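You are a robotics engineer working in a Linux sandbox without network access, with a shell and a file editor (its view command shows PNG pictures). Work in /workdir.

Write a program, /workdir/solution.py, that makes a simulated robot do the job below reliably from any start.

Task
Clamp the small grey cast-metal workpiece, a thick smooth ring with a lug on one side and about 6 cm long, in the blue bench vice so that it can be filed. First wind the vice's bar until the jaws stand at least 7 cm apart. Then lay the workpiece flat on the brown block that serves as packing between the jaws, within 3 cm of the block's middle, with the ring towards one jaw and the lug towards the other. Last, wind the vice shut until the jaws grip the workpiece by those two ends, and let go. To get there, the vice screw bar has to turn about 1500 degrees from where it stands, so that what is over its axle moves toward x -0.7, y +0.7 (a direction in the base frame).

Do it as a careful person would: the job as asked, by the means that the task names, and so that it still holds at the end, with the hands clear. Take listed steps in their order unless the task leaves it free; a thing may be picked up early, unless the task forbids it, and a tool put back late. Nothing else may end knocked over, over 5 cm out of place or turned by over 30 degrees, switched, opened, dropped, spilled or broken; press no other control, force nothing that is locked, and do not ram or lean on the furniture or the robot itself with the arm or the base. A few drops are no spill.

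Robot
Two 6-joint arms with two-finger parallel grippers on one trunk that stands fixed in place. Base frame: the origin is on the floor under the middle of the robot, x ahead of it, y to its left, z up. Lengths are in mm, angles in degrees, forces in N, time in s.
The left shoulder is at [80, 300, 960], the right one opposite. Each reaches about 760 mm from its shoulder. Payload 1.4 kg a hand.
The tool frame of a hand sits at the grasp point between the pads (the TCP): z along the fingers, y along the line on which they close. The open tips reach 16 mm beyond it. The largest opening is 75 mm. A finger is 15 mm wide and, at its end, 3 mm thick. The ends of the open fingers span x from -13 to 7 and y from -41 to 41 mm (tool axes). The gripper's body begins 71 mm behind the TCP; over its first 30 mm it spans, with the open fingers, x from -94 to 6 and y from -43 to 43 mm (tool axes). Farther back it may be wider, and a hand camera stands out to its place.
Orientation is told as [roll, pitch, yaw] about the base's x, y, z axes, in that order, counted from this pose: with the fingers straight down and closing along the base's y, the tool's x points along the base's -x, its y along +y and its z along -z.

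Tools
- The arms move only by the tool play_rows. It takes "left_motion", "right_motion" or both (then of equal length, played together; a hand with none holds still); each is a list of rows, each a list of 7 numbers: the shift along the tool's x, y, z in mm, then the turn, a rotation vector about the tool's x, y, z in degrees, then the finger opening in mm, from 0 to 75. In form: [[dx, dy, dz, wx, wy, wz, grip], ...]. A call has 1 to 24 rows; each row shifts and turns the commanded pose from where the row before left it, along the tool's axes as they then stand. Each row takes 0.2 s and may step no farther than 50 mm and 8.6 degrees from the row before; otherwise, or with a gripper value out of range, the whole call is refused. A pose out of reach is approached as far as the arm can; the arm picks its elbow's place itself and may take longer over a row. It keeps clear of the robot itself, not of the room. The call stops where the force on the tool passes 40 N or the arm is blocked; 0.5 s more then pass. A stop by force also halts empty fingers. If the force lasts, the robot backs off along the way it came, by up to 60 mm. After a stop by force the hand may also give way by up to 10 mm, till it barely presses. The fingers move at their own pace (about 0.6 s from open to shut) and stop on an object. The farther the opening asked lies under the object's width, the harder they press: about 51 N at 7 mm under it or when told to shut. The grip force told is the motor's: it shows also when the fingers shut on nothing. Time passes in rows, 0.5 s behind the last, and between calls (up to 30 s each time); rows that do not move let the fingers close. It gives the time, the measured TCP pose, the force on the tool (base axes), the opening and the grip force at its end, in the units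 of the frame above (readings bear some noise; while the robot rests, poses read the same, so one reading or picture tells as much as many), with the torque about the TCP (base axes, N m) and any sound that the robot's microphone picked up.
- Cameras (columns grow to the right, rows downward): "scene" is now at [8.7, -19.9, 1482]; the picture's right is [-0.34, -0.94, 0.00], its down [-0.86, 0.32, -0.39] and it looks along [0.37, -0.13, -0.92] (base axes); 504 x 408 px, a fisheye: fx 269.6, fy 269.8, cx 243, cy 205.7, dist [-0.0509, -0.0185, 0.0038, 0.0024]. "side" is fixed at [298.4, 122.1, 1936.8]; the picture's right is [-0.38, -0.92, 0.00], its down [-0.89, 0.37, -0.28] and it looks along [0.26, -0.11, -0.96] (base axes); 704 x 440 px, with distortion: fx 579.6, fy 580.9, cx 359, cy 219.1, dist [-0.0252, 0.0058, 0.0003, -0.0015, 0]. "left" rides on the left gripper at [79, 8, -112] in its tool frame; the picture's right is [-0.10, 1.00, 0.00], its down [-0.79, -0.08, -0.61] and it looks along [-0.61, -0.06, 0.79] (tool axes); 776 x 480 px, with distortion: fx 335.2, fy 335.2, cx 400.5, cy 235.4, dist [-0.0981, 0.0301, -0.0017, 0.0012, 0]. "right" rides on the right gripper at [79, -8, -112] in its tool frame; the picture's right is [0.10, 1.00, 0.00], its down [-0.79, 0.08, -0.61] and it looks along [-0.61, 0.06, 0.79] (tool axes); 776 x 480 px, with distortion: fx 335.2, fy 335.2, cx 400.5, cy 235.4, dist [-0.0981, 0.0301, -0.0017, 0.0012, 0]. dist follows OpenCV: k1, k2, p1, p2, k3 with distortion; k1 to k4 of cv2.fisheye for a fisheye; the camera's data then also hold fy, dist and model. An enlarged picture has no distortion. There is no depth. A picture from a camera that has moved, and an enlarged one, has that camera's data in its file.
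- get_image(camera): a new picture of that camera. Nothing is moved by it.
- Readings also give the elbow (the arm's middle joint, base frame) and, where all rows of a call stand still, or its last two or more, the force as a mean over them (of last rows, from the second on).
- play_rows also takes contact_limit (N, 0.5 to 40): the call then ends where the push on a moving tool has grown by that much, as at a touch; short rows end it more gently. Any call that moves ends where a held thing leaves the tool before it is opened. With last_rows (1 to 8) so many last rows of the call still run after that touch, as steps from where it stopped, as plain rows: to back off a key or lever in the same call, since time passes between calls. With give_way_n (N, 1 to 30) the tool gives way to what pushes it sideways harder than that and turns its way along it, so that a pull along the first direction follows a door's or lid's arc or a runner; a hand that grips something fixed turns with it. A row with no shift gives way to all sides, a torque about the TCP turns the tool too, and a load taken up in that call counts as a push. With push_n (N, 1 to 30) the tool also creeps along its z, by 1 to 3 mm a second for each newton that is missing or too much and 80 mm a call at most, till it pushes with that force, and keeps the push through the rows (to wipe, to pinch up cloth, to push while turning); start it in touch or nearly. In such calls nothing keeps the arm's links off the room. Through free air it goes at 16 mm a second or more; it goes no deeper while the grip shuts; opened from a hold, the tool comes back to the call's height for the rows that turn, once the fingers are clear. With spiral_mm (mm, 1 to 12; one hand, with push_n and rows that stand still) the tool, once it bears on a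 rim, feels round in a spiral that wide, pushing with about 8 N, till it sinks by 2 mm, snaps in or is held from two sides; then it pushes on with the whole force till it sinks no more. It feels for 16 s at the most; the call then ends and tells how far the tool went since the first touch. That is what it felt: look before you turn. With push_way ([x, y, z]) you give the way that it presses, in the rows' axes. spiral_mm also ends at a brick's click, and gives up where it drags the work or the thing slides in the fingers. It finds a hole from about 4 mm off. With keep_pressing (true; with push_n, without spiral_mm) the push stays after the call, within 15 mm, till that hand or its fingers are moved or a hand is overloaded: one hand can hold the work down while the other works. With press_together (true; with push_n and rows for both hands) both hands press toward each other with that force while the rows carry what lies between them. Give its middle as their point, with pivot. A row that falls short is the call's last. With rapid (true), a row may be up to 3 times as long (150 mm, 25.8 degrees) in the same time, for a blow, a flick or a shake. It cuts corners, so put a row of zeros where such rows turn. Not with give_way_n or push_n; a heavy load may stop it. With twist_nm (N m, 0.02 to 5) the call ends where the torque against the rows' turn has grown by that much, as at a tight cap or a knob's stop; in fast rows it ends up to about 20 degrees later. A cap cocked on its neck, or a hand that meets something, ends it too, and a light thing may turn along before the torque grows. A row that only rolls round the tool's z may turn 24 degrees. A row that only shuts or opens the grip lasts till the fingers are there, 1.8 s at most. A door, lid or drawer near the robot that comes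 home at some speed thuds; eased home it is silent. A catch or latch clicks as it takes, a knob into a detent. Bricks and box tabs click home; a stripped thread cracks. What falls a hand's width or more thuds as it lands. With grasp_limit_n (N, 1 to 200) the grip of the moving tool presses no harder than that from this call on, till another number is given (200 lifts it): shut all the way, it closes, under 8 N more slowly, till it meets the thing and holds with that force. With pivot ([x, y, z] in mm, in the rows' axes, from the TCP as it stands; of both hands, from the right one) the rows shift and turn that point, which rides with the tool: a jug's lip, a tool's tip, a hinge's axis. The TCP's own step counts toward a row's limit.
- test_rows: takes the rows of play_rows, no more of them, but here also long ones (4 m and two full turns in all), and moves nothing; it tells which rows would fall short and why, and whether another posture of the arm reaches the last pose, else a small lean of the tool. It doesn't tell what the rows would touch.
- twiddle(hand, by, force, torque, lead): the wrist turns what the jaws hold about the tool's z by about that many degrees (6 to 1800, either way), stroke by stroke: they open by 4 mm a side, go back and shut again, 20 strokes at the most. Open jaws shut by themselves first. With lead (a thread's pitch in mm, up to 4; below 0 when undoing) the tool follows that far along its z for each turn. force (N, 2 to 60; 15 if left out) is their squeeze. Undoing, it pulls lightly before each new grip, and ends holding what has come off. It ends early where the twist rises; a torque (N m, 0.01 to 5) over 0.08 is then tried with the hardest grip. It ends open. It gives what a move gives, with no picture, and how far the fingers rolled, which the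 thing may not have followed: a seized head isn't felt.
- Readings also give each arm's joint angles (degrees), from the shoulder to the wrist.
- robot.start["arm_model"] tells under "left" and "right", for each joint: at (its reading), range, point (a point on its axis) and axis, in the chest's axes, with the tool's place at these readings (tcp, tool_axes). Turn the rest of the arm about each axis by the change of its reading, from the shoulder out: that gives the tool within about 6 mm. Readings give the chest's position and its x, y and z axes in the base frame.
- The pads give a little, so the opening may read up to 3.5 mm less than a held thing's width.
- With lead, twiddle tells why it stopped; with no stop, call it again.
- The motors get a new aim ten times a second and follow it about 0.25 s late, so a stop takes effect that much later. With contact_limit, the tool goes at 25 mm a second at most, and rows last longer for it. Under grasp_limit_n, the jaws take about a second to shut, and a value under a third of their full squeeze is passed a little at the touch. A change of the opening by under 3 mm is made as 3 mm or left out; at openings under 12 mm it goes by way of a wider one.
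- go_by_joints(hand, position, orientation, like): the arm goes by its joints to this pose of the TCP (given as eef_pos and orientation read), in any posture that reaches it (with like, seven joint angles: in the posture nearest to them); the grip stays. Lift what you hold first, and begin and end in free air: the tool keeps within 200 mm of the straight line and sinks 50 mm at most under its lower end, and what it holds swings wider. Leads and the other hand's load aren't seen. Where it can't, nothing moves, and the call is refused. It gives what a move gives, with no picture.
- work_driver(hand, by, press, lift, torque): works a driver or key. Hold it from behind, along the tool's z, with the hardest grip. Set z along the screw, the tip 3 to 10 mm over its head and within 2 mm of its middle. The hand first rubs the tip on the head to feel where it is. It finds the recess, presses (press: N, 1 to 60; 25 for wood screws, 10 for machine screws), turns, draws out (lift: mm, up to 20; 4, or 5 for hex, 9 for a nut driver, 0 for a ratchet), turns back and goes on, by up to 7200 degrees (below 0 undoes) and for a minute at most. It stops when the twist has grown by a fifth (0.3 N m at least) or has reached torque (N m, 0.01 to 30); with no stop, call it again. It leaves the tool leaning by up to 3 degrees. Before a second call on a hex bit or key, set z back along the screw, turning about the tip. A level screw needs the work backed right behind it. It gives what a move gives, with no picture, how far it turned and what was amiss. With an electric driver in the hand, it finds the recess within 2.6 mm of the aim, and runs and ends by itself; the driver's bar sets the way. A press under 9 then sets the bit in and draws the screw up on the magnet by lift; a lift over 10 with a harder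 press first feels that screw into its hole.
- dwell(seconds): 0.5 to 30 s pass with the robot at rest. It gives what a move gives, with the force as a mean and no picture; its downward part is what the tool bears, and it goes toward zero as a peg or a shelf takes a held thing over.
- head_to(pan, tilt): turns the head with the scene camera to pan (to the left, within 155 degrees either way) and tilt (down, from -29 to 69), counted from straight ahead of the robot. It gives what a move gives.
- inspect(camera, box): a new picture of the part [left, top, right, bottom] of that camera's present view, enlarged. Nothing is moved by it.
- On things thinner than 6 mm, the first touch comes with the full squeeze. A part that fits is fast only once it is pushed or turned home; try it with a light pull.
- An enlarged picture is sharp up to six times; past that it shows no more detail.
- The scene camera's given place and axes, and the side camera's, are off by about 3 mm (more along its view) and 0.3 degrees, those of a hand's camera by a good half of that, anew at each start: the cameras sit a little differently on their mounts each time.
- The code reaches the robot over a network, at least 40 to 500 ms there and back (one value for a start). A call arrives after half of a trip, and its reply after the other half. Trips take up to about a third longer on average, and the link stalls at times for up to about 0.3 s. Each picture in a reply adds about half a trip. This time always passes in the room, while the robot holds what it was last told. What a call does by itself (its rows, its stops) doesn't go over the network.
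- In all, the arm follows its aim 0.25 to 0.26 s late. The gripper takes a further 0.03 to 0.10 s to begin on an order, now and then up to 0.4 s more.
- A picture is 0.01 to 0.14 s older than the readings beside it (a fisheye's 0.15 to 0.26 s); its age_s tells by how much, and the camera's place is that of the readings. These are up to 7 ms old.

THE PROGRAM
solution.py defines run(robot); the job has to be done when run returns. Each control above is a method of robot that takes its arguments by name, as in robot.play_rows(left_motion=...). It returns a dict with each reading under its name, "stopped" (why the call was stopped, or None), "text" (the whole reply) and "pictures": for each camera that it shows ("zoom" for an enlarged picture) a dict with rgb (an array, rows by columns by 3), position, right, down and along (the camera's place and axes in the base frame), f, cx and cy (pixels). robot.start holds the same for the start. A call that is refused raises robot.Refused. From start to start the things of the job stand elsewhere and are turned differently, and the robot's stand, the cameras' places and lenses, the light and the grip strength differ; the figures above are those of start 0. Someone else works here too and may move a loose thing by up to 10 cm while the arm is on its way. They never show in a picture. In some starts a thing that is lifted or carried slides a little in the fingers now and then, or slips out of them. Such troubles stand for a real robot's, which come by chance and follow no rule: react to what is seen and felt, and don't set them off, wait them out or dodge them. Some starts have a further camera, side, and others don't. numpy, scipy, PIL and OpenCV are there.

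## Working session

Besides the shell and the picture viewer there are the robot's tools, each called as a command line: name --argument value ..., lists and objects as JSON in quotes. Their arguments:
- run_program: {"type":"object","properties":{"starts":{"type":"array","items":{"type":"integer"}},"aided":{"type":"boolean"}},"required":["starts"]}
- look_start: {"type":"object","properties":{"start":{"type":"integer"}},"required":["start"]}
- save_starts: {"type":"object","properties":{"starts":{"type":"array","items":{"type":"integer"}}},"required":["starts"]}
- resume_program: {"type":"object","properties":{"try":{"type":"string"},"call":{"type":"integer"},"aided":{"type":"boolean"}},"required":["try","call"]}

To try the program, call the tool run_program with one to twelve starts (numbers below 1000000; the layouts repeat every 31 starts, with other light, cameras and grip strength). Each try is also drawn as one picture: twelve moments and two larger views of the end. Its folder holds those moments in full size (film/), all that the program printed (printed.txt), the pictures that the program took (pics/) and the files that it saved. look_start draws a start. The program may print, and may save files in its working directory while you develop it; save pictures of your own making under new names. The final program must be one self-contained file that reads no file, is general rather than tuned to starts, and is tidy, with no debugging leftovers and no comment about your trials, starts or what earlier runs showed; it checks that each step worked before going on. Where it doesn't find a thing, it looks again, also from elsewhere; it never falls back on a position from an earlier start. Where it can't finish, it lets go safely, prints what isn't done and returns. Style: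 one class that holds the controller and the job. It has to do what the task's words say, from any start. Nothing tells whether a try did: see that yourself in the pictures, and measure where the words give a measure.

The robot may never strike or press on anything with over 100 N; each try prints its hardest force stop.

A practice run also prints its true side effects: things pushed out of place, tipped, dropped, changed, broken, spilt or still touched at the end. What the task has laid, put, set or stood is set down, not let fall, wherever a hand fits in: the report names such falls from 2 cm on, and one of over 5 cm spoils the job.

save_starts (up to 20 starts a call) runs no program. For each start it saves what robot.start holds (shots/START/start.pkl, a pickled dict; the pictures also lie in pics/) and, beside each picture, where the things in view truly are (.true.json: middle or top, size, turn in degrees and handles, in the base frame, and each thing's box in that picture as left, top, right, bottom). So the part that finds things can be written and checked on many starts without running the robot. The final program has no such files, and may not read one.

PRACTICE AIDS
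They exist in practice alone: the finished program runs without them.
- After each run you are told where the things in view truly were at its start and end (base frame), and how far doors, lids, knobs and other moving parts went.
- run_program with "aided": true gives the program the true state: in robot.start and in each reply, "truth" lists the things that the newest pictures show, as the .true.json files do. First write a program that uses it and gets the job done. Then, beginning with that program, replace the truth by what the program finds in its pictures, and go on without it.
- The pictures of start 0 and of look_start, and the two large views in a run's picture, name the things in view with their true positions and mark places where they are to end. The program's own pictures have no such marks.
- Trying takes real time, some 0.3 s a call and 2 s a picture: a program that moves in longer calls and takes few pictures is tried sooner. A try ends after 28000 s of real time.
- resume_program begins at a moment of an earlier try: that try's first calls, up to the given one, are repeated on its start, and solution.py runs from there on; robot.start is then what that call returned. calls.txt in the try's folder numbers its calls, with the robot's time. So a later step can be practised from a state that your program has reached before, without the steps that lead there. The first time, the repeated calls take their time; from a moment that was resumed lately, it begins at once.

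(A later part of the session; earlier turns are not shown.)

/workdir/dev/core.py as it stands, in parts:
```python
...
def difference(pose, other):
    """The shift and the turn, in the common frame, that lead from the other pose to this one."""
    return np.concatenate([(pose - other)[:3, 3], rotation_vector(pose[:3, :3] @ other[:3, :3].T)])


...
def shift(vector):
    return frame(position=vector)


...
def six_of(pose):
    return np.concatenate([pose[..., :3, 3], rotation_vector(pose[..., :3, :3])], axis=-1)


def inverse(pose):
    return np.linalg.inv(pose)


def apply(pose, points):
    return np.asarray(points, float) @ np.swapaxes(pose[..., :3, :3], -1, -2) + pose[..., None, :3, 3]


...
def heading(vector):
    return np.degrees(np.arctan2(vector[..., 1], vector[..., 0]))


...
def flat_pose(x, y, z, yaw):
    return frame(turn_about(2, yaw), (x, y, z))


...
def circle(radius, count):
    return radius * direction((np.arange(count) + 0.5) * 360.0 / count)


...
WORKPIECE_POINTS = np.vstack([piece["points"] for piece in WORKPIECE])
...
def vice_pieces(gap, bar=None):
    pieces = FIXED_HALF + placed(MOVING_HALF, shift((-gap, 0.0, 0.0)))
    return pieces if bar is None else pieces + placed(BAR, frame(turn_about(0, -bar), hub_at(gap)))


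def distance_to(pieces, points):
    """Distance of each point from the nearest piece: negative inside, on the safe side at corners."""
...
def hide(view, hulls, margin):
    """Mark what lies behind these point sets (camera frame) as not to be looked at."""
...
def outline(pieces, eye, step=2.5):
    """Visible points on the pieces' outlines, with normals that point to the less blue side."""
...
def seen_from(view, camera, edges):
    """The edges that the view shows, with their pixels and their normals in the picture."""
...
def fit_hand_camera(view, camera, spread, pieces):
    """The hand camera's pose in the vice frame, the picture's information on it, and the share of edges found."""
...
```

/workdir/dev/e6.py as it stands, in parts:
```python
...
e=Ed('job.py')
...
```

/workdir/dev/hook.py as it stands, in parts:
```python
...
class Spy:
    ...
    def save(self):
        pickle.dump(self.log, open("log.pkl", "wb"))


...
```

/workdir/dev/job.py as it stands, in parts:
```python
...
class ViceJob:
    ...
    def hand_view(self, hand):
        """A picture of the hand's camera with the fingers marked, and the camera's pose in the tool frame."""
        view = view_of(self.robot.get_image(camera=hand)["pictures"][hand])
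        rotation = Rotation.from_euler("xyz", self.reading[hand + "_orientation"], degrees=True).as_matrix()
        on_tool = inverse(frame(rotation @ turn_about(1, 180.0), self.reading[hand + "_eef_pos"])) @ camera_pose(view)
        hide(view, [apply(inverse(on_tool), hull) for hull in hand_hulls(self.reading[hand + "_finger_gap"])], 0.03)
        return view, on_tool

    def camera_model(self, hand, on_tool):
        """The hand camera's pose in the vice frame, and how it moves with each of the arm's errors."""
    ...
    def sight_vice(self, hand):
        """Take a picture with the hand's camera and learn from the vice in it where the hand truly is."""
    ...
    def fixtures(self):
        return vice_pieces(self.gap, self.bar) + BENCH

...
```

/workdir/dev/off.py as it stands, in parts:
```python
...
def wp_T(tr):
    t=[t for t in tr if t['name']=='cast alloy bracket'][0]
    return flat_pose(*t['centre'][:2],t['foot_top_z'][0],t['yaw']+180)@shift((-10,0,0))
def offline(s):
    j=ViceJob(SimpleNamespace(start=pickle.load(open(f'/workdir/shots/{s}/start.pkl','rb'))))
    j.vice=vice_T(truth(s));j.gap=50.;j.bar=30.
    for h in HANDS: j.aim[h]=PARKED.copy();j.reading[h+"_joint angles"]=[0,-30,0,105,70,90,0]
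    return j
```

```bash
cd /workdir/dev && export OMP_NUM_THREADS=1 && cat off.py | head -50; cat > t_put2.py <<'E'
from off import *
from PIL import Image
np.set_printoptions(precision=1,suppress=True,linewidth=200)
ims=[]
for run,n in (('045_start802483',138),('045_start358873',100)):
    L=pickle.load(open(f'/workdir/runs/{run}/log.pkl','rb'));e=L[n-1]
    j=offline(17);vars(j).update(e['state'])
    class R:
        def get_image(s,camera): return e['reply']
    j.robot=R();hand='right'
    view,on_tool=j.hand_view(hand)
    cam0,_=j.camera_model(hand,on_tool)
    j.sight_vice(hand)
    cam1,_=j.camera_model(hand,on_tool)
    print(cam0[:3,3],cam1[:3,3],'nearest',distance_to(vice_pieces(j.gap),cam0[None,:3,3]))
    row=[]
    for cam in (cam0,cam1):
        im=np.clip((view['rgb']/255.)**0.55*255,0,255).astype(np.uint8).copy()
        ed=seen_from(view,cam,outline(j.fixtures(),cam[:3,3],2.0))
        for p in ed['pixel']: cv2.circle(im,tuple(int(v) for v in p),2,(255,255,0),-1)
        row.append(im)
    ims.append(np.hstack(row))
Image.fromarray(np.vstack(ims)).save('/workdir/v/putfit.png')
E
python3 t_put2.py
```

```text
import sys,time;sys.path.insert(0,'/workdir/dev')
exec(open('/workdir/dev/core.py').read()+open('/workdir/dev/job.py').read())
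from vis import truth,vice_T,mont,pickle
from types import SimpleNamespace
def wp_T(tr):
    t=[t for t in tr if t['name']=='cast alloy bracket'][0]
    return flat_pose(*t['centre'][:2],t['foot_top_z'][0],t['yaw']+180)@shift((-10,0,0))
def offline(s):
    j=ViceJob(SimpleNamespace(start=pickle.load(open(f'/workdir/shots/{s}/start.pkl','rb'))))
    j.vice=vice_T(truth(s));j.gap=50.;j.bar=30.
    for h in HANDS: j.aim[h]=PARKED.copy();j.reading[h+"_joint angles"]=[0,-30,0,105,70,90,0]
    return j
[-173.7   32.8  128.2] [-172.6   29.3  122.9] nearest [61.4]
[-172.    32.   130.7] [-171.4   32.6  130.2] nearest [61.]
```

View /workdir/v/putfit.png

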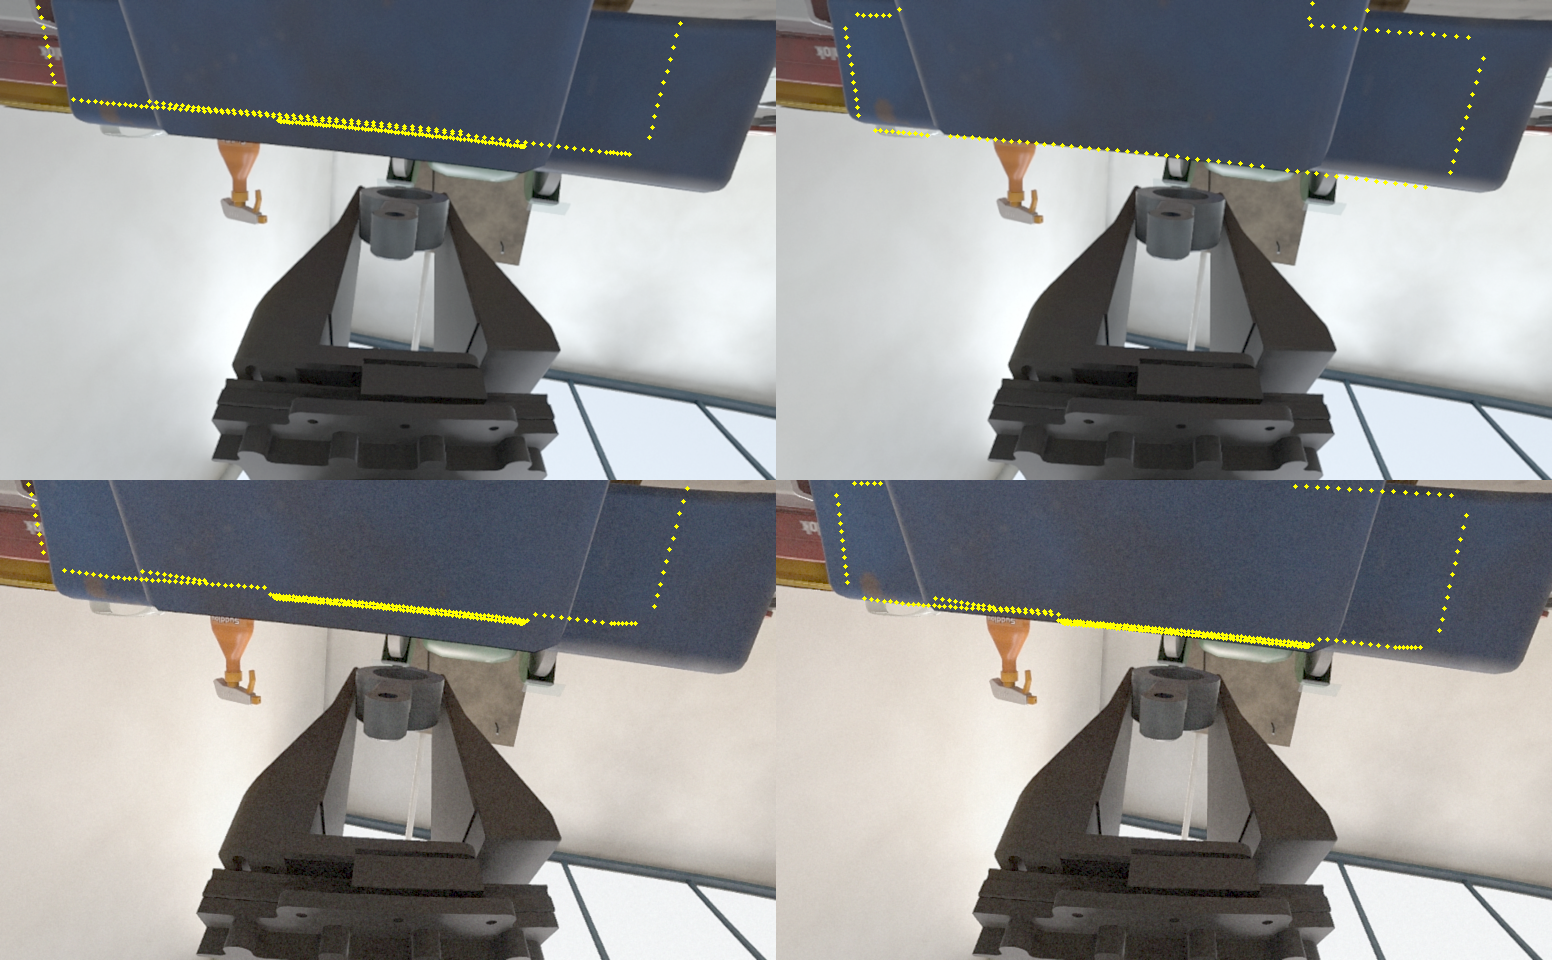

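```bash
cd /workdir/dev && export OMP_NUM_THREADS=1 && cat > t_put3.py <<'E'
from off import *
from PIL import Image
np.set_printoptions(precision=1,suppress=True,linewidth=200)
def true_vice(tr):
    b=tr["vice screw bar"];a=-np.array(b["axis"])
    return flat_pose(*(np.array(b["pivot"])+(58+b["now"]/60)*a)[:2],868,heading(a))
ims=[]
for run,n in (('045_start802483',138),('045_start358873',100)):
    L=pickle.load(open(f'/workdir/runs/{run}/log.pkl','rb'));e=L[n-1]
    tr={}
    for x in L[:n]:
        for t in x['reply'].get('truth') or []: tr[t['name']]=t
    j=offline(17);vars(j).update(e['state'])
    class R:
        def get_image(s,camera): return e['reply']
    j.robot=R();hand='right'
    view,on_tool=j.hand_view(hand)
    cam0,slope=j.camera_model(hand,on_tool)
    print('vice est',six_of(j.vice),'true',six_of(true_vice(tr)),'gap',j.gap,'err',j.error[hand],np.sqrt(np.diag(j.doubt[hand])))
    hide(view,[apply(inverse(on_tool)@j.held[hand],WORKPIECE_POINTS)],0.03)
    fits=[]
    for dx,dz in itertools.product((-8,0,8,16),(-20,-10,0,10)):
        c,info,found=fit_hand_camera(view,shift((dx,0,dz))@cam0,slope@j.doubt[hand]@slope.T,j.fixtures())
        fits.append((found,c))
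        print(dx,dz,'found %.2f'%found,difference(c,cam0),'piece',(c@inverse(on_tool)@j.held[hand])[:3,3],'sig',np.sqrt(np.diag(np.linalg.inv(info+1e-6*np.eye(6)))))
    t=tr['cast alloy bracket']
    print('prior piece',(cam0@inverse(on_tool)@j.held[hand])[:3,3],'true',(inverse(true_vice(tr))@wp_T([t]))[:3,3],t['foot_top_z'],t['tilt'])
    cam=max(fits,key=lambda f:f[0])[1]
    im=np.clip((view['rgb']/255.)**0.55*255,0,255).astype(np.uint8).copy()
    ed=seen_from(view,cam,outline(j.fixtures(),cam[:3,3],2.0))
    for p in ed['pixel']: cv2.circle(im,tuple(int(v) for v in p),2,(255,255,0),-1)
    ims.append(im[:280])
Image.fromarray(np.vstack(ims)).save('/workdir/v/putfit2.png')
E
python3 t_put3.py
```

```text
vice est [722.6 -16.9 859.9   0.    0.   45. ] true [721.3 -14.7 868.    0.    0.   45. ] gap 76.59974253189225 err [  0.3  -0.8   2.6  -7.2  -1.    2.2 -16.6  -7.   -0.1] [0.4 0.6 0.9 0.8 0.5 0.3 3.1 3.  3.5]
-8 -20 found 0.32 [ -8.7  -0.8 -19.6  -0.2  -2.2  -2. ] piece [-46.2   8.6 126.5] sig [3.8 7.6 3.5 5.  1.9 1.4]
-8 -10 found 0.75 [-7.  -1.  -9.8 -0.2 -2.4  1.7] piece [-43.4  17.4 136.8] sig [7.2 5.4 3.7 4.4 3.1 0.9]
-8 0 found 0.51 [-8.  -0.3 -0.4  0.6  2.  -1. ] piece [-44.2  11.5 135.5] sig [8.8 1.6 2.6 0.9 3.4 1.1]
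-8 10 found 0.30 [-8.2 -0.6  9.6  0.8  1.3  2.2] piece [-43.6  18.8 147.2] sig [17.   1.6  5.5  0.6  6.4  2.5]
0 -20 found 0.26 [  0.8  -0.2 -19.7  -0.5  -1.4  -1.3] piece [-36.2  11.2 124.7] sig [6.6 7.5 3.6 6.  2.8 2.2]
0 -10 found 0.80 [ 0.1 -1.7 -9.6  0.1 -2.9 -0.7] piece [-37.2  10.8 138.3] sig [9.4 5.  3.7 4.6 3.8 0.9]
0 0 found 0.60 [ 1.3 -0.4  3.8  0.5  4.9 -2.3] piece [-35.2   8.3 132.7] sig [4.  0.9 0.8 0.3 1.4 0.6]
0 10 found 0.30 [-1.  -0.5 10.5 -0.  -1.8 -0.7] piece [-38.   12.  155.6] sig [13.7  1.5  3.4  0.5  5.   2.3]
8 -20 found 0.23 [  7.3  -0.6 -19.9   0.1  -0.3   0.3] piece [-28.9  14.4 121.6] sig [5.6 8.6 4.2 7.6 2.5 2.6]
8 -10 found 0.84 [ 6.5 -2.  -9.4  0.2 -3.4 -1.7] piece [-31.3   8.2 139.5] sig [4.6 4.6 3.  4.6 1.7 0.8]
8 0 found 0.80 [ 9.4 -0.7  1.5  1.1  4.  -2.5] piece [-27.3   7.3 132.5] sig [21.5  0.9  5.9  0.8  8.5  2.1]
8 10 found 0.33 [ 8.3  0.1  9.4 -0.3 -1.8  1.7] piece [-27.9  18.4 154.7] sig [12.   2.9  5.1  0.5  4.   1.5]
16 -20 found 0.21 [ 16.8  -0.3 -20.6   0.1   3.3  -0.6] piece [-19.1  12.5 112.2] sig [ 5.5 25.1 31.7 14.4 15.  19. ]
16 -10 found 0.57 [14.4 -1.9 -8.7 -2.  -1.5 -2.7] piece [-23.3   6.3 136.5] sig [15.  10.7  8.3 12.5  5.2  3.2]
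16 0 found 0.33 [11.5 -2.9  1.3 -1.  -1.2  2.2] piece [-24.4  16.8 145.3] sig [13.4  1.5  4.7  0.6  5.   1.6]
16 10 found 0.36 [14.5 -0.7 10.6  0.8  1.9  1. ] piece [-21.1  15.7 146.8] sig [8.1 2.  3.3 0.5 2.8 1. ]
prior piece [-36.2  14.2 140.9] true [-39.9   4.8 142. ] [1010.0, 1029.0] 1
vice est [723.6  -9.4 864.6   0.    0.   45.2] true [721.3 -14.7 868.    0.    0.   45. ] gap 75.90873007634582 err [  0.6  -0.5   1.5  -6.1  -0.6   2.7 -12.4   3.    3.7] [0.4 0.6 0.9 0.7 0.5 0.3 3.1 2.9 3.5]
-8 -20 found 0.56 [ -7.4  -0.8 -20.2  -0.3  -1.9  -2. ] piece [-43.    9.6 128.7] sig [2.6 4.9 2.2 3.5 1.3 1.1]
-8 -10 found 0.94 [ -8.1   0.1 -10.2  -0.6  -1.2   2.6] piece [-42.2  21.4 137.2] sig [3.  3.9 2.6 3.3 1.3 0.7]
-8 0 found 0.65 [-6.5  3.5  0.2 -0.2  0.6 -0.4] piece [-40.9  17.6 143.2] sig [2.8 0.7 0.8 0.3 1.  0.5]
-8 10 found 0.55 [-5.8  1.8  9.3  0.2 -1.8  1.1] piece [-40.4  19.3 157.9] sig [8.1 1.2 2.7 0.3 3.  1.4]
0 -20 found 0.48 [ -0.3  -0.1 -19.5  -0.3  -0.5  -0.2] piece [-34.9  14.6 126.1] sig [3.1 6.3 2.7 5.1 1.4 1.6]
0 -10 found 0.96 [ -1.1  -1.3 -10.6  -0.5  -2.1   0.3] piece [-36.   14.7 138.7] sig [2.7 4.7 2.9 4.3 1.2 0.7]
0 0 found 0.56 [ 1.8  1.9 -0.  -0.2  0.5 -1.4] piece [-33.   13.4 143. ] sig [7.3 0.7 2.2 0.3 2.8 0.9]
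0 10 found 0.59 [ 1.2  4.3 10.2  0.1  1.1 -1.8] piece [-33.6  15.  151.8] sig [6.7 0.9 2.3 0.3 2.6 1.1]
8 -20 found 0.46 [  9.    0.8 -20.3  -0.7  -0.8  -1.6] piece [-26.2  12.1 126.1] sig [3.3 6.  2.8 5.5 1.5 1.6]
8 -10 found 0.96 [  8.   -0.6 -11.3  -0.2  -3.6  -1.9] piece [-28.2   9.9 141.7] sig [4.1 4.7 3.2 4.9 1.4 0.8]
8 0 found 0.56 [12.3  2.6 -0.7  0.4  0.4  1.8] piece [-21.6  21.8 142.5] sig [10.2  1.4  3.8  0.4  4.3  1.5]
8 10 found 0.59 [ 8.3  1.7  8.8  0.1  0.9 -0.3] piece [-26.   16.  150.8] sig [5.7 1.4 2.4 0.3 2.  0.8]
16 -20 found 0.36 [ 16.2   0.3 -20.    0.3   3.   -3.1] piece [-18.8   7.8 116.9] sig [2.  6.4 3.  6.4 1.3 2.3]
16 -10 found 0.85 [21.3  3.2 -9.5 -0.2 -3.3 -0.8] piece [-14.4  16.3 142.6] sig [20.1  7.9 12.1 11.9  9.2  2.2]
16 0 found 0.57 [20.   1.6 -0.7  0.5  0.4  0.7] piece [-14.1  18.1 142.4] sig [7.7 1.1 2.3 0.4 3.4 1.2]
16 10 found 0.59 [16.2  2.8 10.3 -0.2  1.7 -2.1] piece [-18.6  12.9 150.5] sig [6.3 1.5 2.3 0.4 2.3 1. ]
prior piece [-34.4  15.  144.2] true [-35.7   2.1 142. ] [1010.0, 1031.0] 2
```

View /workdir/v/putfit2.png

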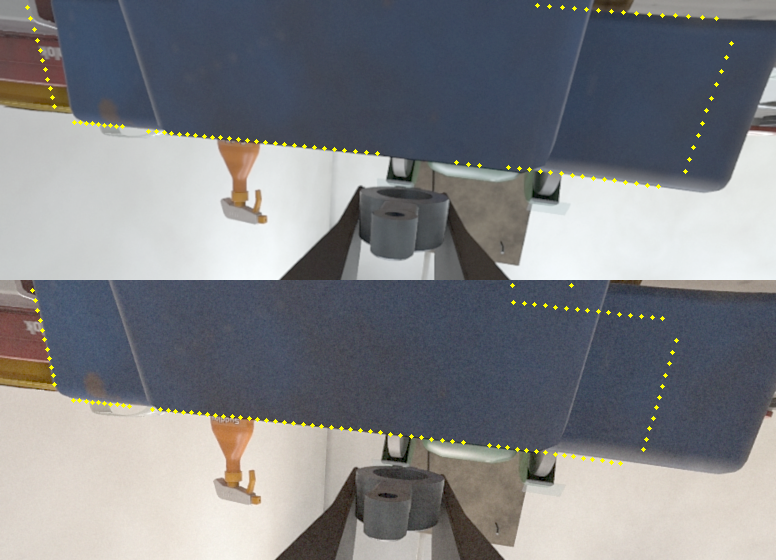

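```bash
cd /workdir && ls dev | head -80 && cat dev/build.sh && wc -l dev/core.py dev/job.py dev/final_041.py solution.py
```

```text
ba.pkl
ba.py
build.sh
core.py
core_before_tidy.py
e1.py
e2.py
e6.py
ed.py
exp1.py
exp10.py
exp11.py
exp12.py
exp2.py
exp3.py
exp4.py
exp5.py
exp6.py
exp7.py
exp8.py
exp9.py
final_037.py
final_041.py
full.py
held.pkl
hook.py
job.py
job_before_tidy.py
kin.py
mk_held.py
mk_set.py
mk_sight.py
mv.py
off.py
probe.pkl
resume.py
set.pkl
sight.pkl
t1.py
t2.py
t21.py
t3.py
t4.py
t5.py
t6.py
t_17.py
t_blk.py
t_cab.py
t_cab2.py
t_crank.py
t_crank2.py
t_drag.py
t_ear.py
t_err.py
t_fail.py
t_flat.py
t_fr.py
t_fr2.py
t_fr3.py
t_gap.py
t_gap2.py
t_geo.py
t_hand.py
t_hook.py
t_jam.py
t_jam2.py
t_k.py
t_lay.py
t_log.py
t_meas.py
t_moved.py
t_n2.py
t_nudge.py
t_one.py
t_over.py
t_plan.py
t_probe.py
t_probe2.py
t_put.py
t_put2.py
#!/bin/bash
# build.sh            -> final file;  build.sh dev/expX.py -> with hook and that experiment's run()
cd /workdir
if [ -z "$1" ]; then cat dev/core.py dev/job.py > solution.py; else cat dev/core.py dev/job.py dev/hook.py "$1" > solution.py; fi
python3 -c "import ast;ast.parse(open('/workdir/solution.py').read())" && wc -l solution.py
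   759 dev/core.py
   857 dev/job.py
  1616 dev/final_041.py
  1744 solution.py
  4976 total
```

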